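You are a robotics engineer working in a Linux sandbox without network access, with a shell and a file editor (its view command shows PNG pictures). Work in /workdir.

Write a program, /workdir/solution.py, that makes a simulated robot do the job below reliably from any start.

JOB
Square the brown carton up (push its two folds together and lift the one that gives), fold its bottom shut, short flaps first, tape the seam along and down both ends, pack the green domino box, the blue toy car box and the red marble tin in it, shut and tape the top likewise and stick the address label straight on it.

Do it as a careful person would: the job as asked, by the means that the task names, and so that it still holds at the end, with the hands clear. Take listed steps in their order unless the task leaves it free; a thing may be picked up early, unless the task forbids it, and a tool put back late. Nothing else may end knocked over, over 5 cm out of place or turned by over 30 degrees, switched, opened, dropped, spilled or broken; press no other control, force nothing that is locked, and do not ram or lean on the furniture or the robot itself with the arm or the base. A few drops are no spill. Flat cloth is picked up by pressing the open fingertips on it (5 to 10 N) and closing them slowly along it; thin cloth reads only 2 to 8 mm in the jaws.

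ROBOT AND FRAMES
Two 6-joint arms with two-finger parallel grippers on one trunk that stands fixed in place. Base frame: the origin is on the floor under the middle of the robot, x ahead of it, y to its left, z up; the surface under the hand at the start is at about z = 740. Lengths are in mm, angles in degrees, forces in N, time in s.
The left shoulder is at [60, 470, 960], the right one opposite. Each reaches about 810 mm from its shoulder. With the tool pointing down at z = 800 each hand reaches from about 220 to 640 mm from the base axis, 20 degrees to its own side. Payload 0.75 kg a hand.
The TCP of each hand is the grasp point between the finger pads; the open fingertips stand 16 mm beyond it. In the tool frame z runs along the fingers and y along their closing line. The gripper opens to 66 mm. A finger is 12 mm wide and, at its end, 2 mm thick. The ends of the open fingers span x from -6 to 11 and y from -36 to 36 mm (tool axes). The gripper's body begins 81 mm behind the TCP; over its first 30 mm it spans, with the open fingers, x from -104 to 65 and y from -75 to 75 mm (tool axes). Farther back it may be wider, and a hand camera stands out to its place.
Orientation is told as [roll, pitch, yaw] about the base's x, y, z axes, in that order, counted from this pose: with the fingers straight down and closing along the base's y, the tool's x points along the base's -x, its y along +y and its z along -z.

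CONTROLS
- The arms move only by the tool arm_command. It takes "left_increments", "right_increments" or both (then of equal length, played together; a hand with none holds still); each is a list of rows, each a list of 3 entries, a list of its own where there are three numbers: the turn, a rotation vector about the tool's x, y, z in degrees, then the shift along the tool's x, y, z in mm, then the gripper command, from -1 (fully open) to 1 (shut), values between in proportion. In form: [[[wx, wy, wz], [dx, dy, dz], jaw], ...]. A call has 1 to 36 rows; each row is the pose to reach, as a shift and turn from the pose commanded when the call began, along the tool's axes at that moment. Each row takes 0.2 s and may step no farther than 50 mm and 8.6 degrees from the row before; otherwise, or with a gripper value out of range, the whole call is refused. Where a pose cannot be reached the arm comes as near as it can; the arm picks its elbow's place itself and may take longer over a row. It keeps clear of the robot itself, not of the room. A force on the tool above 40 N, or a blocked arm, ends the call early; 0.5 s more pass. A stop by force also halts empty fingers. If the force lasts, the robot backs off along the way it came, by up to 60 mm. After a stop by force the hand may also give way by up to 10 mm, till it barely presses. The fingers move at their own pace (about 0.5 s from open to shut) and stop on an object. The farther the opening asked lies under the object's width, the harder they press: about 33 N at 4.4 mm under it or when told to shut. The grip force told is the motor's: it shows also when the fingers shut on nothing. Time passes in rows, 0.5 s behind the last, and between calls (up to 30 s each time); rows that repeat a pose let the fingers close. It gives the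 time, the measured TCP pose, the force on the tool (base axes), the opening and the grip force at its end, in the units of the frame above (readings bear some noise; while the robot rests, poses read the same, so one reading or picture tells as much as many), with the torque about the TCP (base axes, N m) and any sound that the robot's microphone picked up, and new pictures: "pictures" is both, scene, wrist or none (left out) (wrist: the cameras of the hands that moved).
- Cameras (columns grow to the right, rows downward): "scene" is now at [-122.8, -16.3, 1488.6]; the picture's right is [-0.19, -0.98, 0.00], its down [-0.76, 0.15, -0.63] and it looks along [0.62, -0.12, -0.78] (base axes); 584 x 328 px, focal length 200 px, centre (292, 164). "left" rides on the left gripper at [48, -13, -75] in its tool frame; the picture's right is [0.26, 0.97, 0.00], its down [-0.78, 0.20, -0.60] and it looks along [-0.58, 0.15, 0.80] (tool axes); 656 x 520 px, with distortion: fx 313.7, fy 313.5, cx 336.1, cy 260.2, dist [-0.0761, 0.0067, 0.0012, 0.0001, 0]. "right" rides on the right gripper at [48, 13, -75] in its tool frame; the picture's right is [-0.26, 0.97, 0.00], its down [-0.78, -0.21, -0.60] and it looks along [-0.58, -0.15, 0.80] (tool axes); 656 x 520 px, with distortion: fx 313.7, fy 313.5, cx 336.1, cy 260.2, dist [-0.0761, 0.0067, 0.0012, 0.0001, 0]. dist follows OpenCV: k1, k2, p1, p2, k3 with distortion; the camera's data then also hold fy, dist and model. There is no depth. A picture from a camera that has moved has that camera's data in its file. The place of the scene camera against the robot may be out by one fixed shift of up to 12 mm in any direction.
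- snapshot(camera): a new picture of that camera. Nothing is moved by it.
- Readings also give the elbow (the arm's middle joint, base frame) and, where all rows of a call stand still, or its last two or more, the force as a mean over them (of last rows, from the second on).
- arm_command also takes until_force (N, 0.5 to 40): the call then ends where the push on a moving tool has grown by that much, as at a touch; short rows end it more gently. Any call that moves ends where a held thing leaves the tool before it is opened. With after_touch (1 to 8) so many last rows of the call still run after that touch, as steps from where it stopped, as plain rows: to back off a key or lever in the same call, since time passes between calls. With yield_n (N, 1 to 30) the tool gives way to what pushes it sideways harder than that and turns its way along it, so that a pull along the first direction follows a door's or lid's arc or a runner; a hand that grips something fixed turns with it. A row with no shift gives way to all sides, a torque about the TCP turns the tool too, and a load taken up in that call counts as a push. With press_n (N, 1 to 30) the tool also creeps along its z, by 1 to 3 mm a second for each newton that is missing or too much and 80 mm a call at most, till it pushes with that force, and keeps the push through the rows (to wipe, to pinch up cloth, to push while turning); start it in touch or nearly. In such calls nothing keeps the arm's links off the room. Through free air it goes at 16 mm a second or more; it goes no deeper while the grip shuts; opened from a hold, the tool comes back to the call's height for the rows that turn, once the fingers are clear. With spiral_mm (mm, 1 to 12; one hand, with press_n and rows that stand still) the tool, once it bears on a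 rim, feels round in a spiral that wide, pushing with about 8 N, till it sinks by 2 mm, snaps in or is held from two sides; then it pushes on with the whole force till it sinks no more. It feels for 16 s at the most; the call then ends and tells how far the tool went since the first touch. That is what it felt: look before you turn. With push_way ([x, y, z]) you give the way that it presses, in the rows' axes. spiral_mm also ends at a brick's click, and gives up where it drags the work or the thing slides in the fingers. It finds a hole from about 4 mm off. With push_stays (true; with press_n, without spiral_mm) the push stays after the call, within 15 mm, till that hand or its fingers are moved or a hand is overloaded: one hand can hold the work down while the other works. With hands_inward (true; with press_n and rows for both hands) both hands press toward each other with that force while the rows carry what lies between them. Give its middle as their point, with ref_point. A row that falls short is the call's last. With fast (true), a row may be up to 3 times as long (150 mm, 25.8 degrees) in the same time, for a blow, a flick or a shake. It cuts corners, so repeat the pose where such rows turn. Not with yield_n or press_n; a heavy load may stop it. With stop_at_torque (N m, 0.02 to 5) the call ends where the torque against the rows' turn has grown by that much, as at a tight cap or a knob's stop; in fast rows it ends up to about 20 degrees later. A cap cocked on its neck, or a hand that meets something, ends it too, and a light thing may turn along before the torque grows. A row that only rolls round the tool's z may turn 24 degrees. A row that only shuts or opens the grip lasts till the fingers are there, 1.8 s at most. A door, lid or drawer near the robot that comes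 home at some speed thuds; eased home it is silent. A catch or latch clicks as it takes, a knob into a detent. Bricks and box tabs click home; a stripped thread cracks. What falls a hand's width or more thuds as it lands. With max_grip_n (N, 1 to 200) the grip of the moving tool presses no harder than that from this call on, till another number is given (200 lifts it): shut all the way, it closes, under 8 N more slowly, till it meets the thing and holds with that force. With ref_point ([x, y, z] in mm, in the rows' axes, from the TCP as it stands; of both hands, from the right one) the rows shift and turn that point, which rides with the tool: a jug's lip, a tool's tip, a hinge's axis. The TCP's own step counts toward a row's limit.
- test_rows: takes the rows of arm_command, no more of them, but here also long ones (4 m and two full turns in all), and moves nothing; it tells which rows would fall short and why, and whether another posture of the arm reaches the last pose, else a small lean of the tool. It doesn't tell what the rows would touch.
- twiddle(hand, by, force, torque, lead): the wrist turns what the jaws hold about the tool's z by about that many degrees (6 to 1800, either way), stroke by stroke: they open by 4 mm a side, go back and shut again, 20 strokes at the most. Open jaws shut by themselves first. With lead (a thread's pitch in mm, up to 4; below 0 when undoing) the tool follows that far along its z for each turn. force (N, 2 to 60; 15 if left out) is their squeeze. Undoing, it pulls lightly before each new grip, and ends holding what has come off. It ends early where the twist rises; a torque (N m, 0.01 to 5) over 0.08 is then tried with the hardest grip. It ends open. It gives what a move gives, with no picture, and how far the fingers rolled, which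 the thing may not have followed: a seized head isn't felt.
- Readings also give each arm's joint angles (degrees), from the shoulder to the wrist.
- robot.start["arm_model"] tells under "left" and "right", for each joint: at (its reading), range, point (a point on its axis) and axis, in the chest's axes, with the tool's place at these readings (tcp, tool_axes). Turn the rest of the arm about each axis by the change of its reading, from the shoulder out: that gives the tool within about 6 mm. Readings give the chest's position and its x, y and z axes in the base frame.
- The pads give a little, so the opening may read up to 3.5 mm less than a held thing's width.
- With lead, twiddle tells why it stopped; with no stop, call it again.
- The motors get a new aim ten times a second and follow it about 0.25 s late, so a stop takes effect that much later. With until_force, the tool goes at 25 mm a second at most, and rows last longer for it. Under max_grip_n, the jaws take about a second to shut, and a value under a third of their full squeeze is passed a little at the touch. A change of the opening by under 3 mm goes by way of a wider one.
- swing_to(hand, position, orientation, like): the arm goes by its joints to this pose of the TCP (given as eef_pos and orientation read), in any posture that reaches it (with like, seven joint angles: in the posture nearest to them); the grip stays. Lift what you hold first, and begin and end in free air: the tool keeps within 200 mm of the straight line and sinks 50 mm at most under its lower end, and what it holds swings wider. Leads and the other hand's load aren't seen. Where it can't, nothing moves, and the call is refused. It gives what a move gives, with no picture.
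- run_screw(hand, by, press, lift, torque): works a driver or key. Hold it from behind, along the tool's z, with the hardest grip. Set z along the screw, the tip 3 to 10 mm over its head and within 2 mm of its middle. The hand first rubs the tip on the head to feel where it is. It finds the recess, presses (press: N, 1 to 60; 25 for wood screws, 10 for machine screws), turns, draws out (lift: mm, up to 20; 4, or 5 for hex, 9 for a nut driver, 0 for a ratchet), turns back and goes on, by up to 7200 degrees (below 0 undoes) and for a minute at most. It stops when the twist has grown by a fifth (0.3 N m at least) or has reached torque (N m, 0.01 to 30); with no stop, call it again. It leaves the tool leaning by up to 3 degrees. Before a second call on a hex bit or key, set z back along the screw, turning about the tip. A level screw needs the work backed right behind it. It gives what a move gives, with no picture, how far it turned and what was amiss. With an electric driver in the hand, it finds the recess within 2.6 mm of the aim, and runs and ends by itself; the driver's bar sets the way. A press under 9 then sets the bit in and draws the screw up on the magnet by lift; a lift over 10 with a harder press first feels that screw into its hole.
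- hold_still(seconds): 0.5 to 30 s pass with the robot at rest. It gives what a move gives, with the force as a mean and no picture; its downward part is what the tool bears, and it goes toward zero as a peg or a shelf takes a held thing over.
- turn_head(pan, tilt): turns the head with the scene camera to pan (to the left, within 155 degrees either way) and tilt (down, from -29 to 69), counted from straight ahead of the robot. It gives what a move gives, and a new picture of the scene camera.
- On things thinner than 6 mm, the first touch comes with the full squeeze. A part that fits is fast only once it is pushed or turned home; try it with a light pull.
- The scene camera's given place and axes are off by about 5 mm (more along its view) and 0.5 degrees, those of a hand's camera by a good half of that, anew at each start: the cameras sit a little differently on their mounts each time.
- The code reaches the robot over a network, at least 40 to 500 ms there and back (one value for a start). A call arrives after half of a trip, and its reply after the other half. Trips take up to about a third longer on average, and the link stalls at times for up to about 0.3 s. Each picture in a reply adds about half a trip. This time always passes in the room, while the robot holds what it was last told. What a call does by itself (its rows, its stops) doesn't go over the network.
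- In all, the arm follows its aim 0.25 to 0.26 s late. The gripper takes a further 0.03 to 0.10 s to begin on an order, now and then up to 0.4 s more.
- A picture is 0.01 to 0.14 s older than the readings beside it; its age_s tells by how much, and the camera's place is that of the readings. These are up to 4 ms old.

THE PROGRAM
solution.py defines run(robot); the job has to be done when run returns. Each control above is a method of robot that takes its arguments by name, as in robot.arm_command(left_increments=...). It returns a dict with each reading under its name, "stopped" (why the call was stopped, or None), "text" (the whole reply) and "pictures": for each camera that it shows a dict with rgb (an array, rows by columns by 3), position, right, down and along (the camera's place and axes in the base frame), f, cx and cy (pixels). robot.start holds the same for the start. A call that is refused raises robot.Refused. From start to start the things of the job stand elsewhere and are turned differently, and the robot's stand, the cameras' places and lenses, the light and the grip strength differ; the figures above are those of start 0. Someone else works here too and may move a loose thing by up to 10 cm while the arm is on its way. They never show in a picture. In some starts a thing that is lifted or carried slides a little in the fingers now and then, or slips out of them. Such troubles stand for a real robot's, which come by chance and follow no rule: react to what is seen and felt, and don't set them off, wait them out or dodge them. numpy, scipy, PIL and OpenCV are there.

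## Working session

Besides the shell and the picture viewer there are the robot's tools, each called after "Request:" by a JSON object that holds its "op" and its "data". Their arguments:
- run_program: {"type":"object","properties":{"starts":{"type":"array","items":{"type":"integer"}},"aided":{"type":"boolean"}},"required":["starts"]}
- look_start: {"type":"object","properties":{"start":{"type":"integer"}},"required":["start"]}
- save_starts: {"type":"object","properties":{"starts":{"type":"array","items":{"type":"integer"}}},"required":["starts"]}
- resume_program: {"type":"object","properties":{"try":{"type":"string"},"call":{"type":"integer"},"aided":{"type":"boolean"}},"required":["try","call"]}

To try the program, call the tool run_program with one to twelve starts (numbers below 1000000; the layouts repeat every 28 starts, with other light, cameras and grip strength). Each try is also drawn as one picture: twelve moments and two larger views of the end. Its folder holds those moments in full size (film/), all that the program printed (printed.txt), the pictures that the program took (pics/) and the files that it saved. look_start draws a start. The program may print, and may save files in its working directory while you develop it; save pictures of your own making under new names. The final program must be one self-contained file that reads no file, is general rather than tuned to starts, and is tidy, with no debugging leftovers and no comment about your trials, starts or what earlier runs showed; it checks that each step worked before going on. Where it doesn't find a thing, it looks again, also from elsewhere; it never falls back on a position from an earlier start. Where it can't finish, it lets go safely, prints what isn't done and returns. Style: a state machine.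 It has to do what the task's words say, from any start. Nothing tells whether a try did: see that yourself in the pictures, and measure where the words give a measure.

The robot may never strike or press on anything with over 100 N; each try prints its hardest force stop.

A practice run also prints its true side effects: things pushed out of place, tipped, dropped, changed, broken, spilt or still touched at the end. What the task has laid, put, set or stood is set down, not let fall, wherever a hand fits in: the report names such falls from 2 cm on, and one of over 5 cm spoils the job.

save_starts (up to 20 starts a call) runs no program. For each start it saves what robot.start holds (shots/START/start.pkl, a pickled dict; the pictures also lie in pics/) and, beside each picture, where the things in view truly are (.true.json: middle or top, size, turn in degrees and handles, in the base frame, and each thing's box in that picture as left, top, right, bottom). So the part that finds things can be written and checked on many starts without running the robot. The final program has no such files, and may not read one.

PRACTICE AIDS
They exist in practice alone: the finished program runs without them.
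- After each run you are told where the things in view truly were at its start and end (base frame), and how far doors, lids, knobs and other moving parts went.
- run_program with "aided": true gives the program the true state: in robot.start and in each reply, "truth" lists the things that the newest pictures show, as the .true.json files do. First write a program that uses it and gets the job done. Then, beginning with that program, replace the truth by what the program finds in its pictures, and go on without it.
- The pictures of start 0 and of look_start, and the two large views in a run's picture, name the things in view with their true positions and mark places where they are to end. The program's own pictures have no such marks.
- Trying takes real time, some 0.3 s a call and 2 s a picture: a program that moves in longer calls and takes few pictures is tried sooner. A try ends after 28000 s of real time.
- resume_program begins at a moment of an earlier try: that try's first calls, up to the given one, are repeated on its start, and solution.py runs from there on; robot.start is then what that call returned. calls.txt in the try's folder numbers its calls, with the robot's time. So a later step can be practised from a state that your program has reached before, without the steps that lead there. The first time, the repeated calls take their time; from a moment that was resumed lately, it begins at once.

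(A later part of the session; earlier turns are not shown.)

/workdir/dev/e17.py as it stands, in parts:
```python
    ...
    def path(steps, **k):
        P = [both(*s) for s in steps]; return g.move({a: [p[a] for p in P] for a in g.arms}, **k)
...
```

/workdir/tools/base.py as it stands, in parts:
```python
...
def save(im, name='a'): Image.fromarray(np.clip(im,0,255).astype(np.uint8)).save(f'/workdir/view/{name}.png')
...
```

Request:
{"op": "run_program", "data": {"starts": [0,3,10,24], "aided": true}}

```text
start 0: the program ran to its end; ended at 512 s after 227 calls; force stops 0; side effects: carton back bottom is still touched; carton front bottom is still touched; pc gun is still touched; picture: runs/098_start0/film.png
truly, at the start (base frame, mm): brown carton middle [419.0, -63.0, 742.0], turned -74.0 degrees; green domino box middle [451.0, 163.0, 758.0], turned 131.0 degrees; brown carton inside top [376.0, -76.0, 828.0], turned -74.0 degrees; blue toy car box middle [504.0, 304.0, 760.0], turned 11.0 degrees; red marble tin middle [321.0, -396.0, 766.0], turned -101.0 degrees; address label middle [606.0, 181.0, 815.0], turned -103.0 degrees; brown carton back bottom flap middle [377.0, -253.0, 752.0], turned to 0.0 degrees (shut 90.0, open 0.0); brown carton back wall middle [467.0, -226.0, 752.0], turned to 178.0 degrees (shut 90.0, open 0.0); brown carton left wall middle [409.0, -30.0, 749.0], turned to 2.0 degrees (shut 90.0, open 0.0); brown carton left bottom flap middle [323.0, -55.0, 749.0], turned to 0.0 degrees (shut 90.0, open 0.0); brown carton front bottom flap middle [329.0, -90.0, 742.0], turned to 0.0 degrees (shut 90.0, open 0.0); brown carton left top flap middle [496.0, -4.0, 749.0], turned to 0.0 degrees (shut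 90.0, open 0.0); brown carton back top flap middle [557.0, -200.0, 752.0], turned to 0.0 degrees (shut 90.0, open 0.0); brown carton front top flap middle [509.0, -37.0, 742.0], turned to 0.0 degrees (shut 90.0, open 0.0); label feeder middle [638.0, 174.0, 777.0], turned -103.0 degrees; red tape gun middle [549.0, -453.0, 769.0], turned -7.0 degrees
truly, at the end (base frame, mm): brown carton middle [325.0, -138.0, 876.0], turned -35.0 degrees; green domino box middle [451.0, 163.0, 758.0], turned 131.0 degrees; brown carton inside top [375.0, -68.0, 921.0], turned -35.0 degrees; blue toy car box middle [504.0, 304.0, 760.0], turned 11.0 degrees; red marble tin middle [321.0, -396.0, 766.0], turned -101.0 degrees; address label middle [606.0, 181.0, 815.0], turned -103.0 degrees; brown carton left bottom flap middle [311.0, -22.0, 914.0], turned to 101.5 degrees (shut 90.0, open 0.0); red tape gun middle [427.0, -281.0, 1091.0], turned 144.0 degrees; brown carton back bottom flap middle [402.0, -33.0, 926.0], turned to 90.7 degrees (shut 90.0, open 0.0); brown carton left wall middle [277.0, 3.0, 876.0], turned to 89.4 degrees (shut 90.0, open 0.0); brown carton front bottom flap middle [350.0, -103.0, 926.0], turned to 90.8 degrees (shut 90.0, open 0.0); brown carton back wall middle [427.0, 2.0, 876.0], turned to 90.6 degrees (shut 90.0, open 0.0); brown carton right bottom flap middle [440.0, -114.0, 916.0], turned to 99.4 degrees (shut 90.0, open 0.0); brown carton left top flap middle [277.0, 3.0, 786.0], turned to 0.0 degrees (shut 90.0, open 0.0); brown carton back top flap middle [428.0, 3.0, 783.0], turned to -1.4 degrees (shut 90.0, open 0.0); brown carton front top flap middle [328.0, -134.0, 782.0], turned to 6.7 degrees (shut 90.0, open 0.0)
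truly, parts that move: brown carton back bottom flap turns from 90 (shut) to 0 (open) degrees: 0 at the start, 0 to 90.7 on the way, 90.7 at the end; brown carton back wall turns from 90 (shut) to 0 (open) degrees: 178 at the start, 45 to 178 on the way, 90.6 at the end; brown carton left wall turns from 90 (shut) to 0 (open) degrees: 2 at the start, 2 to 135 on the way, 89.4 at the end; brown carton left bottom flap turns from 90 (shut) to 0 (open) degrees: 0 at the start, 0 to 170.9 on the way, 101.5 at the end; brown carton front bottom flap turns from 90 (shut) to 0 (open) degrees: 0 at the start, 0 to 90.9 on the way, 90.8 at the end; brown carton left top flap turns from 90 (shut) to 0 (open) degrees: 0 at the start, 0 to 0 on the way, 0 at the end; brown carton back top flap turns from 90 (shut) to 0 (open) degrees: 0 at the start, -2.1 to 1 on the way, -1.4 at the end; brown carton front top flap turns from 90 (shut) to 0 (open) degrees: 0 at the start, 0 to 7.4 on the way, 6.7 at the end

start 3: the program ran to its end; ended at 1601 s after 646 calls; force stops 0; side effects: none; picture: runs/098_start3/film.png
truly, at the start (base frame, mm): brown carton middle [428.0, -24.0, 742.0], turned -80.0 degrees; green domino box middle [480.0, 151.0, 758.0], turned -5.0 degrees; brown carton inside top [384.0, -32.0, 828.0], turned -80.0 degrees; blue toy car box middle [446.0, 323.0, 760.0], turned 109.0 degrees; red marble tin middle [402.0, -407.0, 766.0], turned -79.0 degrees; address label middle [624.0, 171.0, 815.0], turned -98.0 degrees; brown carton back bottom flap middle [365.0, -208.0, 752.0], turned to 0.0 degrees (shut 90.0, open 0.0); brown carton left bottom flap middle [333.0, -5.0, 749.0], turned to 0.0 degrees (shut 90.0, open 0.0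); brown carton back wall middle [457.0, -192.0, 752.0], turned to 178.0 degrees (shut 90.0, open 0.0); brown carton front bottom flap middle [335.0, -40.0, 742.0], turned to 0.0 degrees (shut 90.0, open 0.0); brown carton left wall middle [422.0, 10.0, 749.0], turned to 2.0 degrees (shut 90.0, open 0.0); brown carton left top flap middle [510.0, 26.0, 749.0], turned to 0.0 degrees (shut 90.0, open 0.0); brown carton back top flap middle [550.0, -175.0, 752.0], turned to 0.0 degrees (shut 90.0, open 0.0); brown carton front top flap middle [520.0, -8.0, 742.0], turned to 0.0 degrees (shut 90.0, open 0.0); label feeder middle [656.0, 167.0, 777.0], turned -98.0 degrees
truly, at the end (base frame, mm): brown carton middle [348.0, -130.0, 876.0], turned -42.0 degrees; green domino box middle [480.0, 151.0, 758.0], turned -5.0 degrees; blue toy car box middle [446.0, 323.0, 760.0], turned 109.0 degrees; red marble tin middle [402.0, -407.0, 766.0], turned -79.0 degrees; address label middle [624.0, 171.0, 815.0], turned -98.0 degrees; red tape gun middle [488.0, -368.0, 799.0], turned 0.0 degrees; brown carton right wall middle [497.0, -148.0, 876.0], turned to 89.5 degrees (shut 90.0, open 0.0); brown carton right bottom flap middle [466.0, -119.0, 918.0], turned to 97.2 degrees (shut 90.0, open 0.0); brown carton front bottom flap middle [369.0, -107.0, 957.0], turned to 46.4 degrees (shut 90.0, open 0.0); brown carton right top flap middle [496.0, -148.0, 787.0], turned to 0.9 degrees (shut 90.0, open 0.0); brown carton front top flap middle [349.0, -129.0, 783.0], turned to 1.5 degrees (shut 90.0, open 0.0); brown carton back bottom flap middle [445.0, -25.0, 957.0], turned to 46.3 degrees (shut 90.0, open 0.0); brown carton left bottom flap middle [348.0, -13.0, 922.0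], turned to 91.7 degrees (shut 90.0, open 0.0); brown carton back wall middle [466.0, -2.0, 876.0], turned to 90.5 degrees (shut 90.0, open 0.0); brown carton back top flap middle [465.0, -3.0, 783.0], turned to 0.7 degrees (shut 90.0, open 0.0); brown carton left wall middle [317.0, 16.0, 876.0], turned to 89.5 degrees (shut 90.0, open 0.0)
truly, parts that move: brown carton back bottom flap turns from 90 (shut) to 0 (open) degrees: 0 at the start, 0 to 90.5 on the way, 46.3 at the end; brown carton left bottom flap turns from 90 (shut) to 0 (open) degrees: 0 at the start, 0 to 158.3 on the way, 91.7 at the end; brown carton back wall turns from 90 (shut) to 0 (open) degrees: 178 at the start, 45 to 178 on the way, 90.5 at the end; brown carton front bottom flap turns from 90 (shut) to 0 (open) degrees: 0 at the start, 0 to 90.6 on the way, 46.4 at the end; brown carton left wall turns from 90 (shut) to 0 (open) degrees: 2 at the start, 2 to 135 on the way, 89.5 at the end; brown carton left top flap turns from 90 (shut) to 0 (open) degrees: 0 at the start, -0.1 to 1.3 on the way, 0.3 at the end; brown carton back top flap turns from 90 (shut) to 0 (open) degrees: 0 at the start, -0.7 to 2 on the way, 0.7 at the end; brown carton front top flap turns from 90 (shut) to 0 (open) degrees: 0 at the start, -0.7 to 4.2 on the way, 1.5 at the end

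start 10: the program ran to its end; ended at 574 s after 235 calls; force stops 0; side effects: none; picture: runs/098_start10/film.png
truly, at the start (base frame, mm): brown carton middle [450.0, -21.0, 742.0], turned -95.0 degrees; green domino box middle [392.0, 210.0, 758.0], turned 27.0 degrees; brown carton inside top [406.0, -18.0, 828.0], turned -95.0 degrees; blue toy car box middle [395.0, 387.0, 760.0], turned -131.0 degrees; red marble tin middle [406.0, -409.0, 766.0], turned -88.0 degrees; address label middle [605.0, 184.0, 815.0], turned -65.0 degrees; brown carton back bottom flap middle [343.0, -183.0, 752.0], turned to 0.0 degrees (shut 90.0, open 0.0); brown carton left bottom flap middle [363.0, 21.0, 749.0], turned to 0.0 degrees (shut 90.0, open 0.0); brown carton left wall middle [453.0, 14.0, 749.0], turned to 2.0 degrees (shut 90.0, open 0.0); brown carton back wall middle [437.0, -191.0, 752.0], turned to 178.0 degrees (shut 90.0, open 0.0); brown carton front bottom flap middle [356.0, -14.0, 742.0], turned to 0.0 degrees (shut 90.0, open 0.0); label feeder middle [635.0, 198.0, 777.0], turned -65.0 degrees; brown carton left top flap middle [542.0, 7.0, 749.0], turned to 0.0 degrees (shut 90.0, open 0.0); brown carton back top flap middle [530.0, -198.0, 752.0], turned to 0.0 degrees (shut 90.0, open 0.0); brown carton front top flap middle [544.0, -29.0, 742.0], turned to 0.0 degrees (shut 90.0, open 0.0)
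truly, at the end (base frame, mm): brown carton middle [333.0, -134.0, 876.0], turned -36.0 degrees; green domino box middle [392.0, 210.0, 758.0], turned 27.0 degrees; blue toy car box middle [395.0, 387.0, 760.0], turned -131.0 degrees; red marble tin middle [406.0, -409.0, 766.0], turned -88.0 degrees; address label middle [605.0, 184.0, 815.0], turned -65.0 degrees; red tape gun middle [511.0, -369.0, 799.0], turned 6.0 degrees; brown carton right wall middle [484.0, -137.0, 876.0], turned to 88.3 degrees (shut 90.0, open 0.0); brown carton front bottom flap middle [351.0, -108.0, 957.0], turned to 46.8 degrees (shut 90.0, open 0.0); brown carton right bottom flap middle [450.0, -111.0, 917.0], turned to 98.8 degrees (shut 90.0, open 0.0); brown carton right top flap middle [484.0, -137.0, 787.0], turned to -0.0 degrees (shut 90.0, open 0.0); label feeder middle [635.0, 198.0, 777.0], turned -65.0 degrees; brown carton front top flap middle [333.0, -133.0, 783.0], turned to 1.6 degrees (shut 90.0, open 0.0)
truly, parts that move: brown carton back bottom flap turns from 90 (shut) to 0 (open) degrees: 0 at the start, 0 to 90.6 on the way, 46.8 at the end; brown carton left bottom flap turns from 90 (shut) to 0 (open) degrees: 0 at the start, 0 to 158.2 on the way, 91.5 at the end; brown carton left wall turns from 90 (shut) to 0 (open) degrees: 2 at the start, 2 to 135 on the way, 88.3 at the end; brown carton back wall turns from 90 (shut) to 0 (open) degrees: 178 at the start, 45 to 178 on the way, 91.7 at the end; brown carton front bottom flap turns from 90 (shut) to 0 (open) degrees: 0 at the start, 0 to 90.4 on the way, 46.8 at the end; brown carton left top flap turns from 90 (shut) to 0 (open) degrees: 0 at the start, 0 to 0 on the way, 0 at the end; brown carton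 back top flap turns from 90 (shut) to 0 (open) degrees: 0 at the start, -0.7 to 2.2 on the way, 1.1 at the end; brown carton front top flap turns from 90 (shut) to 0 (open) degrees: 0 at the start, -0.5 to 2.5 on the way, 1.6 at the end

start 24: the program ran to its end; ended at 916 s after 378 calls; force stops 0; side effects: none; picture: runs/098_start24/film.png
truly, at the start (base frame, mm): brown carton middle [410.0, -173.0, 742.0], turned -78.0 degrees; green domino box middle [337.0, 189.0, 758.0], turned 91.0 degrees; brown carton inside top [366.0, -182.0, 828.0], turned -78.0 degrees; blue toy car box middle [245.0, 227.0, 760.0], turned -74.0 degrees; red marble tin middle [249.0, -373.0, 766.0], turned -83.0 degrees; address label middle [481.0, 166.0, 815.0], turned -106.0 degrees; label feeder middle [513.0, 156.0, 777.0], turned -106.0 degrees; brown carton left wall middle [403.0, -139.0, 749.0], turned to 2.0 degrees (shut 90.0, open 0.0); brown carton left bottom flap middle [315.0, -157.0, 749.0], turned to 0.0 degrees (shut 90.0, open 0.0); brown carton left top flap middle [491.0, -121.0, 749.0], turned to 0.0 degrees (shut 90.0, open 0.0); brown carton back bottom flap middle [352.0, -358.0, 752.0], turned to 0.0 degrees (shut 90.0, open 0.0); brown carton back wall middle [444.0, -340.0, 752.0], turned to 178.0 degrees (shut 90.0, open 0.0); brown carton front bottom flap middle [318.0, -192.0, 742.0], turned to 0.0 degrees (shut 90.0, open 0.0); brown carton front top flap middle [502.0, -154.0, 742.0], turned to 0.0 degrees (shut 90.0, open 0.0); brown carton back top flap middle [536.0, -321.0, 752.0], turned to 0.0 degrees (shut 90.0, open 0.0); red tape gun middle [509.0, -516.0, 769.0], turned -8.0 degrees
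truly, at the end (base frame, mm): brown carton middle [331.0, -134.0, 876.0], turned -37.0 degrees; green domino box middle [337.0, 189.0, 758.0], turned 91.0 degrees; brown carton inside top [383.0, -65.0, 921.0], turned -37.0 degrees; blue toy car box middle [245.0, 227.0, 760.0], turned -74.0 degrees; red marble tin middle [249.0, -373.0, 766.0], turned -83.0 degrees; address label middle [481.0, 166.0, 815.0], turned -106.0 degrees; brown carton right bottom flap middle [448.0, -113.0, 919.0], turned to 95.6 degrees (shut 90.0, open 0.0); brown carton right wall middle [482.0, -139.0, 876.0], turned to 89.2 degrees (shut 90.0, open 0.0); brown carton front bottom flap middle [350.0, -109.0, 957.0], turned to 46.4 degrees (shut 90.0, open 0.0); brown carton back bottom flap middle [418.0, -22.0, 957.0], turned to 46.2 degrees (shut 90.0, open 0.0); brown carton right top flap middle [482.0, -139.0, 787.0], turned to 0.0 degrees (shut 90.0, open 0.0); brown carton back wall middle [437.0, 3.0, 876.0], turned to 90.8 degrees (shut 90.0, open 0.0); leaflet middle [747.0, -199.0, 873.0], turned -95.0 degrees; brown carton left bottom flap middle [321.0, -19.0, 924.0], turned to 88.9 degrees (shut 90.0, open 0.0); brown carton front top flap middle [332.0, -133.0, 783.0], turned to 1.9 degrees (shut 90.0, open 0.0); red tape gun middle [557.0, -433.0, 769.0], turned -40.0 degrees
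truly, parts that move: brown carton left wall turns from 90 (shut) to 0 (open) degrees: 2 at the start, 2 to 135 on the way, 89.2 at the end; brown carton left bottom flap turns from 90 (shut) to 0 (open) degrees: 0 at the start, 0 to 156.8 on the way, 88.9 at the end; brown carton left top flap turns from 90 (shut) to 0 (open) degrees: 0 at the start, 0 to 0 on the way, 0 at the end; brown carton back bottom flap turns from 90 (shut) to 0 (open) degrees: 0 at the start, 0 to 90.4 on the way, 46.2 at the end; brown carton back wall turns from 90 (shut) to 0 (open) degrees: 178 at the start, 45 to 178 on the way, 90.8 at the end; brown carton front bottom flap turns from 90 (shut) to 0 (open) degrees: 0 at the start, 0 to 90.4 on the way, 46.4 at the end; brown carton front top flap turns from 90 (shut) to 0 (open) degrees: 0 at the start, -0.2 to 2.6 on the way, 1.9 at the end; brown carton back top flap turns from 90 (shut) to 0 (open) degrees: 0 at the start, -0.4 to 1.6 on the way, 0.2 at the end
```

```bash
cd /workdir && cat tools/gl && tools/gl 098 0 24 | cut -c1-220 | head -150
```

```text
#!/bin/bash
r=$1; shift; for s in "$@"; do echo "--- $s"; sed -n "/${FROM:-TIP}/,\$p" /workdir/runs/${r}_start$s/printed.txt | sed 's/\(== [a-z_]*\) .*/\1/; s/  */ /g' | cut -c1-150 | grep -v "^ *$" | grep -v "carton q\|marble tin q\|confirm tape gun q0.[7-9]"; done
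--- 0
#154 t326 TIP from 0 by -80 [ 549. -453. 769.] -7.0 0
#154 t326 == right_gun
#160 t337 has_moved tape gun q0.62 s0.84 d [-7 -1 0] [ 0 0 -1] err [8 7 0]
#171 t362 let go, gap 21.7 F [-3.7 -2.6 4.8] model [ 511. -424. 804.] [ 515. -417. 805.] 21.0 80
#178 t380 search scene 0.67 0.00 0.47 0.40 0.40
#180 t383 search right 0.83 0.53(0.6) 0.31 0.23 0.55
#180 t383 TIP from 0 by -55 [ 494. -470. 769.] 20.0 0
#180 t383 == right_gun
#182 t389 search right 0.82 0.52(0.6) 0.32 0.22 0.55
#185 t402 has_moved tape gun q0.79 s0.97 d [0 0 0] [0 0 0] err [4 5 0]
#194 t429 let go, gap 21.8 F [-4.7 -1.2 2.3] model [ 535. -431. 804.] [ 536. -425. 804.] -39.0 55
#198 t439 == hold_shut
#201 t446 search scene 0.77 0.65 0.49 0.55 0.48
#203 t449 search right 0.92 0.39 0.15 0.40 0.69(0.6)
#213 t476 LIE 0 [ 505. -458. 769.] -54.0 0
#213 t476 == fetch_gun
#215 t480 search right 0.92 0.39 0.21 0.39 0.69(0.6)
#219 t493 has_moved tape gun q0.84 s1.00 d [ 0 -2 0] [0 0 0] err [-4 6 0]
#227 t512 == tape
#227 t512 end
--- 24
#168 t349 TIP from 0 by -80 [ 509. -516. 769.] -8.0 0
#168 t349 == right_gun
#175 t360 has_moved tape gun q0.82 s0.89 d [0 1 0] [0 0 0] err [-3 -2 0]
#186 t382 let go, gap 21.9 F [-4.2 -1. 3.4] model [ 512. -423. 805.] [ 508. -423. 805.] 21.0 80
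#193 t400 search scene 0.68 0.86 0.49 0.47 0.65
#195 t404 search right 0.24 0.87 0.34 0.72 0.20
#195 t404 TIP from -90 by -55 [ 457. -435. 789.] 32.0 90
#195 t404 == right_gun
#197 t408 search right 0.23 0.86 0.33 0.71 0.27
#201 t421 has_moved tape gun q0.86 s1.00 d [0 0 0] [0 0 1] err [-3 30 20]
#210 t449 let go, gap 46.1 F [-10.2 -2.3 10.7] model [ 574. -436. 805.] [ 562. -439. 802.] -54.0 146
#214 t458 == hold_shut
#217 t466 search scene 0.00 0.00 0.00 0.00 0.00
#219 t470 search left 0.00 0.00 0.00 0.00 0.00
#222 t476 search right 0.00 0.00 0.00 0.00 0.00
#225 t484 search left 0.18 0.26 0.24 0.29 0.27
#228 t494 search right 0.60(0.6) 0.65(0.6) 0.60(0.6) 0.30 0.59(0.6)
#230 t503 search right 0.37 0.22 0.20 0.28 0.37
#230 t503 confirm tape gun q0.00 s1.00 d [159 35 0] [ 0 0 15]
#233 t514 search scene 0.00 0.00 0.00 0.00 0.00
#235 t518 search left 0.00 0.00 0.00 0.00 0.00
#238 t524 search right 0.00 0.00 0.00 0.00 0.00
#241 t532 search left 0.21 0.21 0.26 0.27 0.25
#244 t542 search right 0.66(0.6) 0.64(0.6) 0.57(0.6) 0.28 0.60(0.6)
#247 t556 search right 0.00 0.00 0.00 0.00 0.00
#247 t556 confirm tape gun q-0.01 s0.98 d [-20 -37 0] [0 0 4]
#250 t567 search scene 0.00 0.00 0.00 0.00 0.00
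#252 t571 search left 0.00 0.00 0.00 0.00 0.00
#255 t578 search right 0.00 0.00 0.00 0.00 0.00
#258 t586 search left 0.19 0.25 0.19 0.29 0.25
#261 t596 search right 0.59(0.7) 0.60(0.6) 0.68(0.6) 0.30 0.59
#263 t603 search right 0.00 0.00 0.00 0.00 0.00
#263 t603 confirm tape gun q-0.04 s1.00 d [-166 29 0] [ 0 0 -5]
#266 t610 search scene 0.00 0.00 0.00 0.00 0.00
#268 t614 search left 0.00 0.00 0.00 0.00 0.00
#271 t621 search right 0.00 0.00 0.00 0.00 0.00
#274 t629 search left 0.18 0.25 0.26 0.31 0.24
#277 t639 search right 0.51 0.60(0.6) 0.62(0.6) 0.27 0.55
hold_shut: the tape gun is not clear to see
#277 t639 == recover
#284 t653 == hold_shut
#286 t661 search right 0.00 0.00 0.00 0.00 0.00
#286 t661 confirm tape gun q0.00 s1.00 d [-220 0 0] [ 0 0 -1]
#289 t673 search scene 0.00 0.00 0.00 0.00 0.00
#291 t677 search left 0.00 0.00 0.00 0.00 0.00
#294 t683 search right 0.00 0.00 0.00 0.00 0.00
#297 t691 search left 0.19 0.25 0.19 0.29 0.23
#300 t701 search right 0.51 0.53(0.7) 0.64(0.7) 0.25 0.55
#302 t710 search right 0.46 0.35 0.27 0.46 0.54(0.5)
#302 t710 confirm tape gun q0.01 s0.99 d [-68 14 0] [ 0 0 -23]
#305 t720 search scene 0.00 0.00 0.00 0.00 0.00
#307 t723 search left 0.00 0.00 0.00 0.00 0.00
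#310 t730 search right 0.00 0.00 0.00 0.00 0.00
#313 t738 search left 0.21 0.24 0.22 0.31 0.27
#316 t748 search right 0.58(0.7) 0.57(0.6) 0.55(0.6) 0.26 0.59(0.7)
#319 t757 search left 0.23 0.26 0.38 0.35 0.30
#322 t765 search right 0.00 0.00 0.00 0.00 0.00
hold_shut: the tape gun is not to be found
#323 t769 == recover
#330 t777 == hold_shut
#332 t785 search right 0.00 0.00 0.00 0.00 0.00
#332 t785 confirm tape gun q0.00 s1.00 d [-224 0 0] [ 0 0 -1]
#335 t797 search scene 0.00 0.00 0.00 0.00 0.00
#337 t801 search left 0.00 0.00 0.00 0.00 0.00
#340 t808 search right 0.00 0.00 0.00 0.00 0.00
#343 t815 search left 0.19 0.22 0.22 0.29 0.26
#346 t826 search right 0.52(0.7) 0.59(0.6) 0.63(0.6) 0.27 0.58
#348 t834 search right 0.44 0.30 0.26 0.47 0.55(0.4)
#348 t834 confirm tape gun q0.02 s0.98 d [-69 17 0] [ 0 0 -22]
#351 t844 search scene 0.00 0.00 0.00 0.00 0.00
#353 t848 search left 0.00 0.00 0.00 0.00 0.00
#356 t855 search right 0.00 0.00 0.00 0.00 0.00
#359 t862 search left 0.20 0.23 0.19 0.30 0.25
#362 t873 search right 0.61(0.7) 0.57(0.6) 0.64(0.6) 0.25 0.57(0.7)
#364 t880 search right 0.00 0.00 0.00 0.00 0.00
#364 t880 confirm tape gun q-0.03 s1.00 d [-160 30 0] [ 0 0 -4]
#367 t888 search scene 0.00 0.00 0.00 0.00 0.00
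#369 t892 search left 0.00 0.00 0.00 0.00 0.00
#372 t898 search right 0.00 0.00 0.00 0.00 0.00
#375 t905 search left 0.20 0.23 0.29 0.26 0.24
#378 t916 search right 0.55(0.7) 0.54(0.7) 0.65(0.6) 0.25 0.55
hold_shut: the tape gun is not clear to see
#378 t916 == recover
#378 t916 end
```

```bash
cd /workdir && wc -l src/*.py && diff -ru dev/src_v10 src | grep -v '^Only' | head -500
```

```text
   234 src/a_geo.py
   108 src/b_route.py
   315 src/c_rig.py
   109 src/d_cam.py
   154 src/e_calib.py
   224 src/f_things.py
   266 src/g_bench.py
   749 src/h_job.py
    39 src/y_run.py
  2198 total
diff -ru dev/src_v10/a_geo.py src/a_geo.py
--- dev/src_v10/a_geo.py	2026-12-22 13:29:19.727844082 +0000
+++ src/a_geo.py	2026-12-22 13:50:58.168204209 +0000
@@ -6,10 +6,11 @@
     calibrate > survey > make_room > loosen > square > stand_up
     > fold_bottom_ends > fold_sides > hold_shut > fetch_gun > tape > check_tape > turn_over
     > pack > check_packed (for each thing)
-    > fold_top > hold_shut > fetch_gun > tape > check_tape > stick_label > check_label
+    > close_gap > fold_top > hold_shut > fetch_gun > tape > check_tape > stick_label > check_label
 
 Between the steps, inspect looks at the carton and chooses the next one, which may be the same again, or shift.
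-Any trouble leads to recover, and from there to inspect. Lengths are in mm, angles in degrees, forces in N.
+Any trouble leads to recover, and from there to inspect; a tape gun that has fallen on a wrong side, to right_gun.
+Lengths are in mm, angles in degrees, forces in N.
 """
 import re
 from collections import Counter, namedtuple
diff -ru dev/src_v10/c_rig.py src/c_rig.py
--- dev/src_v10/c_rig.py	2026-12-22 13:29:19.727927852 +0000
+++ src/c_rig.py	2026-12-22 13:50:58.169165659 +0000
@@ -64,7 +64,7 @@
     @property
     def has_lost(self):
         """Whether the fingers have shut where they should hold something."""
-        return self.held is not None and self.gap < self.held.width / 2
+        return self.held is not None and self.gap < self.held.lie.width / 2
 
     @property
     def load(self):
diff -ru dev/src_v10/f_things.py src/f_things.py
--- dev/src_v10/f_things.py	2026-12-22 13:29:19.727984592 +0000
+++ src/f_things.py	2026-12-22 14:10:59.355469373 +0000
@@ -65,25 +65,33 @@
             drum(*ROLLER[:2], ROLLER_RADIUS, 5, 53)]
 
 
+# A way for a thing to lie: what it then reads in the fingers, its roll about its length, and the pose of its shape.
+Lie = namedtuple("Lie", "width roll frame", defaults=(0, 0, ORIGIN))
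+GUN_LIES = [Lie(width, roll, Pose((0, 0, height), Ry(pitch) @ Rx(roll))) for width, roll, pitch, height
+            in ((22, 0, 0, 0), (44, -90, -20, 49), (44, -90, 45, 87), (44, 90, -7, 45), (22, -180, 0, 58))]
+DOMINO_LIES = Lie(49), Lie(35, 90, Pose((0, 18, 25), Rx(90)))
+
+
 class Thing:
     """Something with a pose and perhaps angles. Its shape is a list of convex parts in its own frame.
 
-    width is what it reads in the fingers, unseen are points of it that do not show in its colours,
+    It keeps the first of its lies till it has fallen. unseen are points of it that do not show in its colours,
     and yaws are the ways it may be turned.
     """
 
-    def __init__(self, name, shape, colours, print_colours=(), angles=(), width=0.0, unseen=(), yaws=range(0, 360, 15)):
+    def __init__(self, name, shape, colours, print_colours=(), angles=(), lies=(Lie(),), unseen=(),
+                 yaws=range(0, 360, 15)):
         self.name, self.shape, self.colours, self.print_colours = name, shape, colours, print_colours
-        self.width, self.unseen, self.yaws = width, np.reshape(unseen, (-1, 3)), yaws
-        self.pose, self.angles = None, V(*angles)
+        self.lies, self.unseen, self.yaws = lies, np.reshape(unseen, (-1, 3)), yaws
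+        self.pose, self.angles, self.lie, self.has_fallen = None, V(*angles), lies[0], False
 
     @property
     def points(self):
-        return np.vstack(self.shape(*self.angles))
+        return self.lie.frame.at(np.vstack(self.shape(*self.angles)))
 
     @property
     def bulk(self):
-        return np.vstack([self.points, self.unseen])
+        return np.vstack([self.points, self.lie.frame.at(self.unseen)])
 
     @property
     def middle(self):
@@ -91,7 +99,7 @@
 
     def parts(self, change=None):
         pose, angles = (self.pose, self.angles) if change is None else self.changed(change)
-        return [pose.at(part) for part in self.shape(*angles)]
+        return [(pose @ self.lie.frame).at(part) for part in self.shape(*angles)]
 
     def changed(self, change):
         return self.pose @ Pose(change[3:6], turn(change[:3])), self.angles + change[6:]
@@ -100,7 +108,7 @@
         """Convex parts for the arms to avoid. A hollow thing counts as filled."""
         parts = self.shape(*self.angles)
         parts = [self.points] if len(self.angles) else parts + [self.unseen] * (len(self.unseen) > 0)
-        return [self.pose.at(part) for part in parts]
+        return [(self.pose @ self.lie.frame).at(part) for part in parts]
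 
     def evidence(self, camera, others):
         """Where the picture has the thing's colours, and how much each pixel counts."""
diff -ru dev/src_v10/g_bench.py src/g_bench.py
--- dev/src_v10/g_bench.py	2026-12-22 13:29:19.727955822 +0000
+++ src/g_bench.py	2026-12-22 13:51:19.052873664 +0000
@@ -77,10 +77,12 @@
 
     def spot(self, thing, camera):
         """Search one picture for the thing. If it is not there, it is left as it was."""
-        before = thing.pose
-        match = search(thing, camera, self.in_the_way(thing))
-        if match.quality < 0.6 or match.seen < 0.45:
-            thing.pose = before
+        before, results = thing.pose, [(0.6, thing.pose, thing.lie)]
+        for lie in thing.lies if thing.has_fallen else thing.lies[:1]:
+            thing.lie = lie
+            match = search(thing, camera, self.in_the_way(thing))
+            results.append((match.quality * (match.seen >= 0.45), thing.pose, lie))
+        _, thing.pose, thing.lie = max(results, key=lambda result: result[0])
         return thing.pose is not before
 
     def find(self, thing, scene=None):
@@ -103,6 +105,8 @@
             self.find(thing)
         for offset in (V(-60, 20, 240), V(-40, 90, 260), V(-130, -30, 280)):
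             camera = self.view(arm, thing.middle, offset * V(1, SIDE[arm.side], 1))
+            if thing.has_fallen and thing.lies[1:]:
+                self.spot(thing, camera)
             if self.confirm(thing, [camera], on_table(20, 15), seen=0.6):
                 for other in self.standing(thing):
                     if not len(other.angles) and norm(other.middle - thing.middle) < 200:
@@ -152,9 +156,11 @@
         def tool(grasp, skew):
             return thing.pose @ grasp.turned(skew * UP, grasp.p)
 
-        options = [(grasp, skew) for skew in (0, *skews) for grasp in grasps]
+        options, lie = [(grasp, skew) for skew in (0, *skews) for grasp in grasps], thing.lie
         for attempt in range(6):
             self.locate(thing, arm)
+            if thing.lie is not lie:
+                raise Trouble("the %s lies on another side" % thing.name)
             grasp, skew = self.roomiest(options, lambda option: [{arm: tool(*option)}], thing, enough=12)
             neighbours = Solids(self.surroundings(thing, table=False))
             if not skews and self.room([{arm: tool(grasp, 0)}], neighbours) < 8 - 2 * attempt:
@@ -171,7 +177,7 @@
                     options.append(options.pop(options.index((grasp, skew))))
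                 else:
                     self.grip({arm: SHUT})
-                    if abs(arm.gap - thing.width) < 5:
+                    if abs(arm.gap - lie.width) < 5:
                         break
                     self.grip({arm: jaw_for(opening)})
             self.rise(arm, 70)
@@ -231,22 +237,24 @@
     def let_go(self, arm):
         thing, arm.held = arm.held, None
         thing.pose = place(*thing.pose.p[:2], thing.pose.yaw)
-        self.grip({arm: jaw_for(thing.width + 12)})
+        self.grip({arm: jaw_for(arm.gap + 12)})
 
-    def put_back(self, arm):
-        """Set what the hand holds down where it was taken from."""
-        self.travel(arm, raised(arm.side, self.taken_at, 70))
+    def set_down(self, arm, q):
+        self.travel(arm, raised(arm.side, q, 70))
         self.rise(arm, -56)
         self.settle(arm)
         self.rise(arm, -15, step=3, push={arm: NO_PUSH})
         self.let_go(arm)
+
+    def put_back(self, arm):
+        self.set_down(arm, self.taken_at)
         self.rise(arm, 80)
 
     def back_off(self):
         """Stop pushing, put down what is held, and get the hands clear."""
         for arm in self.arms:
             if arm.has_lost:
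-                arm.held.pose, arm.held = None, None
+                arm.held.pose, arm.held.has_fallen, arm.held = None, True, None
             if clearance(arm, arm.q, self.obstacles(arm)) < 25:
                 if not arm.held and arm.gap < 30:
                     self.grip({arm: jaw_for(min(arm.gap + 20, 36))})
diff -ru dev/src_v10/h_job.py src/h_job.py
--- dev/src_v10/h_job.py	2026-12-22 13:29:19.727874222 +0000
+++ src/h_job.py	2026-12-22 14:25:49.532199524 +0000
@@ -5,6 +5,9 @@
 FOLD_SPOTS = 0, 15, -15, 30, -30    # where along a fold a hand may take it
 MOST_TRIES = {"inspect": 30, "recover": 10, "hold_shut": 8, "fetch_gun": 8, "tape": 8, "check_tape": 8}
 
+# By the roll that a fallen tape gun lies at: where the hand takes it, and how far it rolls it.
+RIGHTING = {-180: ((-43, -17, 38), 78), -90: ((-37, -15, 22), 55), 90: ((-37, -17, 22), -44)}
+
 # How a thing goes into the carton: the hand's lean and its grip along the thing, the thing's place along the
 # carton, and its sideways tilt on entering, landing and leaving. The tilt keeps the wide gripper between the flaps.
 # All goes to the near end, so that the far flap can be folded right in.
@@ -17,13 +20,13 @@
     def __init__(self, robot):
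         super().__init__(robot)
         self.carton = Thing("carton", lying_carton, ["brown"], angles=[FLAT])
-        self.gun = Thing("tape gun", tape_gun, ["red", "orange"], width=22,
+        self.gun = Thing("tape gun", tape_gun, ["red", "orange"], lies=GUN_LIES,
                          unseen=np.vstack([drum(*ROLLER[:2], 13, 0, 58), lattice((-10,), (-40, 0), (5, 53))]))
         self.label = Thing("label", label, ["white"], yaws=range(-130, -45, 10),
                            unseen=np.vstack([lattice((-60, 60), (-27, 92), (0, 75)), box(*LABEL, 55, 75)]))
-        dominoes = Thing("domino box", partial(cuboid, *DOMINO_BOX), ["green"], ["white"], width=49)
-        car = Thing("toy car box", partial(cuboid, *CAR_BOX), ["blue"], ["white", "yellow"], width=44)
-        marbles = Thing("marble tin", tin, ["red", "white"], width=55)
+        dominoes = Thing("domino box", partial(cuboid, *DOMINO_BOX), ["green"], ["white"], lies=DOMINO_LIES)
+        car = Thing("toy car box", partial(cuboid, *CAR_BOX), ["blue"], ["white", "yellow"], lies=[Lie(41)])
+        marbles = Thing("marble tin", tin, ["red", "white"], lies=[Lie(55)])
         self.things = [self.carton, self.gun, dominoes, car, self.label, marbles]
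         self.to_pack = [Packing(dominoes, self.left, 15, 18, -32, -25, -25, -31),
                         Packing(car, self.left, 20, 15, -12, 14, 3, 6),
@@ -450,6 +453,8 @@
             return hand(self.carton.pose, (-65, across, self.crease + rise), slant(lean, 1, 0), (-1, 0, 0))
 
         self.locate(self.gun, right)
+        if self.gun.lie.roll:
+            return "right_gun"
         self.fold_long([right], 30)
         self.travel(left, astride(16, 100, 25), astride(0, 0, 34), jaw=OPEN)
         self.settle(left)
@@ -464,6 +469,26 @@
             raise Trouble("the flaps are not held down")
         return "fetch_gun"
 
+    def right_gun(self):
+        """Let the gun down on a free spot, rolled so far that it settles a quarter turn nearer its proper side."""
+        right, gun = self.right, self.gun
+        point, roll = RIGHTING[gun.lie.roll]
+        grasps = [gun.lie.frame @ Pose(point, Rx(-gun.lie.roll) @ axes(slant(lean, 1, 0), x=V(way, 0, 0)))
+                  for lean in (38, 20, 0) for way in (1, -1)]
+        self.pick_up(right, gun, grasps, 66, GUN_WEIGHT, (6, -6, 12, -12))
+        rolled = Pose((0, 0, 0), Rx(gun.lie.roll + roll)) @ (right.hold @ gun.lie.frame).inv()
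+        rolled -= rolled.at(right.load)[:, 2].min() * UP
+        way_out = [rolled.turned((-t * roll, 0, 0), rolled.p) - V(25 * t, 0, 0) for t in np.linspace(0, 1, 6)]
+        spot = self.roomiest([place(*at) for at in product((560, 600, 520), (-400, -350, -450), (0, -20, 20, -40))],
+                             lambda spot: [{right: spot @ pose} for pose in way_out], gun, enough=30)
+        way_out = [spot @ pose for pose in way_out]
+        self.set_down(right, self.posture_for(right, way_out))
+        self.grip({right: OPEN})
+        self.move({right: way_out}, spin=5)
+        self.rise(right, 90)
+        gun.pose = None
+        return "inspect"
+
     def gun_at(self, along, height, pitch, across=0):
         """The right tool's pose that has the gun's roller at that place by the carton, square to the nearest wall.
 
```

```bash
cd /workdir && ls runs/098_start24 runs/098_start24/pics | head -120; cat x46.py dev/x46.py 2>/dev/null | head -80
```

```text
runs/098_start24:
calls.txt
dev.pk
film
film.png
pics
printed.txt
solution.py

runs/098_start24/pics:
000_left.json
000_left.png
000_right.json
000_right.png
000_scene.json
000_scene.png
006_scene.json
006_scene.png
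008_left.json
008_left.png
011_left.json
011_left.png
013_left.json
013_left.png
016_left.json
016_left.png
018_left.json
018_left.png
021_left.json
021_left.png
023_left.json
023_left.png
026_left.json
026_left.png
028_left.json
028_left.png
032_right.json
032_right.png
035_right.json
035_right.png
037_right.json
037_right.png
040_right.json
040_right.png
042_right.json
042_right.png
045_right.json
045_right.png
047_right.json
047_right.png
050_right.json
050_right.png
052_right.json
052_right.png
055_scene.json
055_scene.png
059_left.json
059_left.png
060_right.json
060_right.png
061_scene.json
061_scene.png
064_scene.json
064_scene.png
072_left.json
072_left.png
073_right.json
073_right.png
074_scene.json
074_scene.png
081_scene.json
081_scene.png
098_left.json
098_left.png
099_right.json
099_right.png
100_scene.json
100_scene.png
107_scene.json
107_scene.png
122_scene.json
122_scene.png
139_left.json
139_left.png
140_right.json
140_right.png
141_scene.json
141_scene.png
144_scene.json
144_scene.png
155_left.json
155_left.png
156_right.json
156_right.png
157_scene.json
157_scene.png
160_scene.json
160_scene.png
173_left.json
173_left.png
174_right.json
174_right.png
175_scene.json
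175_scene.png
181_scene.json
181_scene.png
189_left.json
189_left.png
190_right.json
190_right.png
191_scene.json
191_scene.png
193_right.json
193_right.png
195_right.json
195_right.png
200_right.json
200_right.png
212_scene.json
212_scene.png

RECOVERS = 2
_hs = Job.hold_shut
_search = search
def search(thing, camera, *a, **k):
    m = _search(thing, camera, *a, **k)
    if thing.has_fallen:
        DEV.setdefault('sr', []).append('%.2f' % m[0] + '(%.1f)' % m[1] * bool(m[1] < .7 and m[0] > .5))
        if thing.lie is thing.lies[-1]: log('   search', PICS[camera.n]['name'], ' '.join(DEV.pop('sr')))
    return m
def gun_truth():
    t = SEEN.get('red tape gun'); return np.round(t['centre']), t['yaw'], t['tilt']
def tip(self, roll):
    keep = dict(RIGHTING); self.locate(self.gun, self.right); log('TIP from', self.gun.lie.roll, 'by', roll, *gun_truth())
    RIGHTING[self.gun.lie.roll] = RIGHTING.get(self.gun.lie.roll, [(-38, -17, 20)])[0], roll
    try: self.right_gun()
    finally: RIGHTING.update(keep); self.gun.has_fallen = True
def hold_shut(self):
    if not DEV.get('tipped'):
        DEV['tipped'] = 1; tip(self, -80); tip(self, -55)
    r = _hs(self); log('LIE', self.gun.lie.roll, *gun_truth()); return r
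Job.hold_shut = hold_shut
_lg = Bench.let_go
def let_go(self, arm):
    self.picture(); log('   let go, gap', arm.gap, 'F', arm.force, 'model', arm.held.pose.at(arm.held.lie.frame.at(0, 0, 29)).round(), *gun_truth()); _lg(self, arm)
Bench.let_go = let_go
```

```bash
cd /workdir && tools/gl 098 3 | cut -c1-160 | head -50; tools/gl 098 10 | cut -c1-160 | head -40
```

```text
--- 3
#225 t463 TIP from 0 by -80 [ 625. -416. 769.] 17.0 0
#225 t463 == right_gun
#231 t481 has_moved tape gun q0.85 s0.98 d [-1 0 0] [0 0 0] err [4 0 0]
#243 t518 let go, gap 22.0 F [-4.8 -2.3 4.3] model [ 520. -370. 807.] [ 525. -376. 807.] -11.0 80
#250 t539 search scene 0.35 0.41 0.43 0.46 0.37
#252 t544 search left 0.00 0.00 0.00 0.00 0.00
#255 t549 search right 0.35 0.47 0.43 0.55 0.00
#258 t556 search left 0.32 0.27 0.41 0.21 0.28
#261 t565 search right 0.49 0.52 0.54 0.28 0.45
#264 t575 search left 0.28 0.26 0.32 0.33 0.36
#267 t584 search right 0.00 0.64 0.43 0.56 0.00
#269 t588 search right 0.17 0.00 0.00 0.43 0.00
#269 t588 confirm tape gun q0.48 s0.99 d [2 1 0] [ 0 0 -1] err [ 2 30 30]
#272 t595 search scene 0.34 0.41 0.43 0.45 0.38
#274 t600 search left 0.00 0.00 0.00 0.00 0.00
#277 t605 search right 0.31 0.46 0.44 0.52 0.00
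#280 t612 search left 0.34 0.24 0.40 0.22 0.27
#283 t621 search right 0.49 0.54 0.54 0.28 0.44
#286 t631 search left 0.32 0.26 0.28 0.30 0.36
#289 t639 search right 0.00 0.63 0.42 0.58 0.00
#291 t644 search right 0.54(0.4) 0.64 0.42 0.50 0.54(0.6)
#291 t644 confirm tape gun q0.65 s0.80 d [0 0 0] [0 0 0] err [ 3 28 30]
#291 t644 TIP from -90 by -55 [ 487. -365. 799.] 2.0 90
#291 t644 == right_gun
#293 t650 search right 0.00 0.53 0.58 0.47 0.00
#293 t650 confirm tape gun q0.53 s0.95 d [ 4 -2 0] [0 0 3] err [ 1 30 30]
#296 t657 search scene 0.35 0.43 0.44 0.44 0.36
#298 t662 search left 0.00 0.00 0.00 0.00 0.00
#301 t667 search right 0.28 0.45 0.44 0.52 0.00
#304 t674 search left 0.32 0.24 0.40 0.21 0.27
#307 t683 search right 0.52 0.54 0.56 0.28 0.46
#310 t693 search left 0.31 0.24 0.33 0.20 0.29
#313 t700 search right 0.00 0.63 0.44 0.56 0.00
#315 t705 search right 0.53(0.4) 0.63 0.31 0.49 0.53(0.6)
#315 t705 confirm tape gun q0.64 s0.79 d [0 0 0] [0 0 0] err [ 3 29 30]
#318 t718 has_moved tape gun q0.65 s0.97 d [ 3 -1 0] [0 0 3] err [ 2 29 30]
#321 t726 search right 0.00 0.53 0.58 0.48 0.00
#321 t726 confirm tape gun q0.53 s0.96 d [ 1 -1 0] [0 0 0] err [ 1 30 30]
#324 t732 search scene 0.38 0.44 0.44 0.47 0.37
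#326 t737 search left 0.59 0.00 0.00 0.00 0.00
#329 t742 search right 0.31 0.46 0.43 0.51 0.00
#332 t750 search left 0.29 0.26 0.27 0.18 0.29
#335 t761 search right 0.51 0.54 0.54 0.28 0.46
#338 t771 search left 0.27 0.32 0.27 0.28 0.28
#341 t778 search right 0.00 0.63 0.43 0.59 0.00
#343 t783 search right 0.48 0.64 0.42 0.49 0.52(0.6)
#343 t783 confirm tape gun q0.64 s0.78 d [0 0 0] [0 0 0] err [ 3 28 30]
#346 t796 has_moved tape gun q0.64 s0.97 d [ 2 -2 0] [0 0 3] err [ 3 30 30]
#349 t804 search right 0.00 0.35 0.00 0.45 0.00
--- 10
#153 t366 TIP from 0 by -80 [ 634. -414. 769.] 16.0 0
#153 t366 == right_gun
#159 t386 has_moved tape gun q0.85 s0.98 d [ 1 -1 0] [0 0 0] err [-1 0 0]
#169 t421 let go, gap 21.9 F [-5. -3.5 6.1] model [ 520. -372. 805.] [ 521. -373. 805.] -1.0 80
#176 t443 search scene 0.37 0.66 0.42 0.34 0.39
#178 t447 search right 0.00 0.00 0.00 0.45 0.00
#178 t447 confirm tape gun q0.27 s0.81 d [-45 1 0] [ 0 0 -1] err [49 33 30]
#181 t454 search scene 0.38 0.68 0.41 0.38 0.39
#183 t459 search right 0.34 0.41 0.36 0.61 0.25
#183 t459 confirm tape gun q0.60 s0.79 d [1 1 0] [ 0 0 -1] err [164 -66 30]
#186 t467 search scene 0.36 0.67 0.40 0.37 0.40
#188 t471 search right 0.00 0.46 0.38 0.54 0.00
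#188 t471 confirm tape gun q0.49 s0.88 d [-26 7 0] [ 0 0 -7] err [27 30 30]
#191 t478 search scene 0.37 0.66 0.41 0.32 0.35
hold_shut: the tape gun is not clear to see
#191 t478 == recover
#198 t489 == hold_shut
#200 t494 search right 0.00 0.00 0.00 0.44 0.00
#200 t494 confirm tape gun q0.28 s0.79 d [-49 1 0] [0 0 0] err [53 32 30]
#203 t502 search scene 0.38 0.66 0.41 0.36 0.40
#205 t508 search right 0.33 0.43 0.37 0.60 0.24
#205 t508 confirm tape gun q0.44 s0.92 d [-1 13 0] [ 0 0 -10] err [ 1 21 30]
#208 t515 search scene 0.36 0.66 0.41 0.38 0.39
#210 t519 search right 0.00 0.48 0.39 0.54 0.00
#210 t519 confirm tape gun q0.49 s0.88 d [-22 6 0] [ 0 0 -7] err [23 30 30]
#213 t525 search scene 0.37 0.67 0.42 0.37 0.38
hold_shut: the tape gun is not clear to see
#213 t525 == recover
#220 t537 == hold_shut
#222 t542 search right 0.00 0.00 0.00 0.45 0.00
#222 t542 confirm tape gun q0.28 s0.79 d [-49 1 0] [0 0 0] err [54 33 30]
#225 t550 search scene 0.39 0.68 0.42 0.35 0.39
#227 t556 search right 0.33 0.39 0.36 0.60 0.25
#227 t556 confirm tape gun q0.43 s0.92 d [-1 13 0] [ 0 0 -10] err [ 2 21 30]
#230 t563 search scene 0.38 0.67 0.42 0.36 0.39
#232 t567 search right 0.00 0.47 0.41 0.54 0.00
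#232 t567 confirm tape gun q0.49 s0.88 d [-27 7 0] [ 0 0 -7] err [29 30 30]
#235 t573 search scene 0.37 0.66 0.41 0.33 0.38
hold_shut: the tape gun is not clear to see
```

```bash
cd /workdir && ls runs/098_start24/pics | grep png | sed -n '55,80p' | tr '\n' ' '; echo; ls runs/098_start10/pics | grep png | sed -n '48,70p' | tr '\n' ' '; python3 - <<'E'
from PIL import Image
fs=['runs/098_start24/pics/227_right.png','runs/098_start24/pics/216_scene.png','runs/098_start24/pics/229_right.png','runs/098_start10/pics/177_right.png','runs/098_start10/pics/182_right.png','runs/098_start10/pics/187_right.png']
import os,glob
out=Image.new('RGB',(656*3,1040))
for i,f in enumerate(fs):
    d,b=os.path.split(f); n,c=b.split('_')
    for k in (0,1,-1,2):
        g='%s/%03d_%s'%(d,int(n)+k,c)
        if os.path.exists(g): out.paste(Image.open(g),(656*(i%3),520*(i//3))); print(g); break
out.save('view/a.png')
E
```

```text
212_scene.png 219_scene.png 221_right.png 223_right.png 227_right.png 238_scene.png 245_scene.png 247_left.png 250_right.png 253_left.png 257_right.png 259_right.png 262_scene.png 264_left.png 267_right.png 270_left.png 274_right.png 277_right.png 280_scene.png 282_left.png 285_right.png 288_left.png 291_right.png 294_right.png 297_scene.png 299_left.png 
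184_right.png 186_right.png 191_right.png 202_scene.png 209_scene.png 211_right.png 214_scene.png 216_right.png 219_scene.png 221_right.png 224_scene.png 229_left.png 230_right.png 231_scene.png 233_right.png 236_scene.png 238_right.png 241_scene.png 243_right.png 246_scene.png 251_left.png 252_right.png 253_scene.png runs/098_start24/pics/227_right.png
runs/098_start10/pics/181_right.png
runs/098_start10/pics/186_right.png
```

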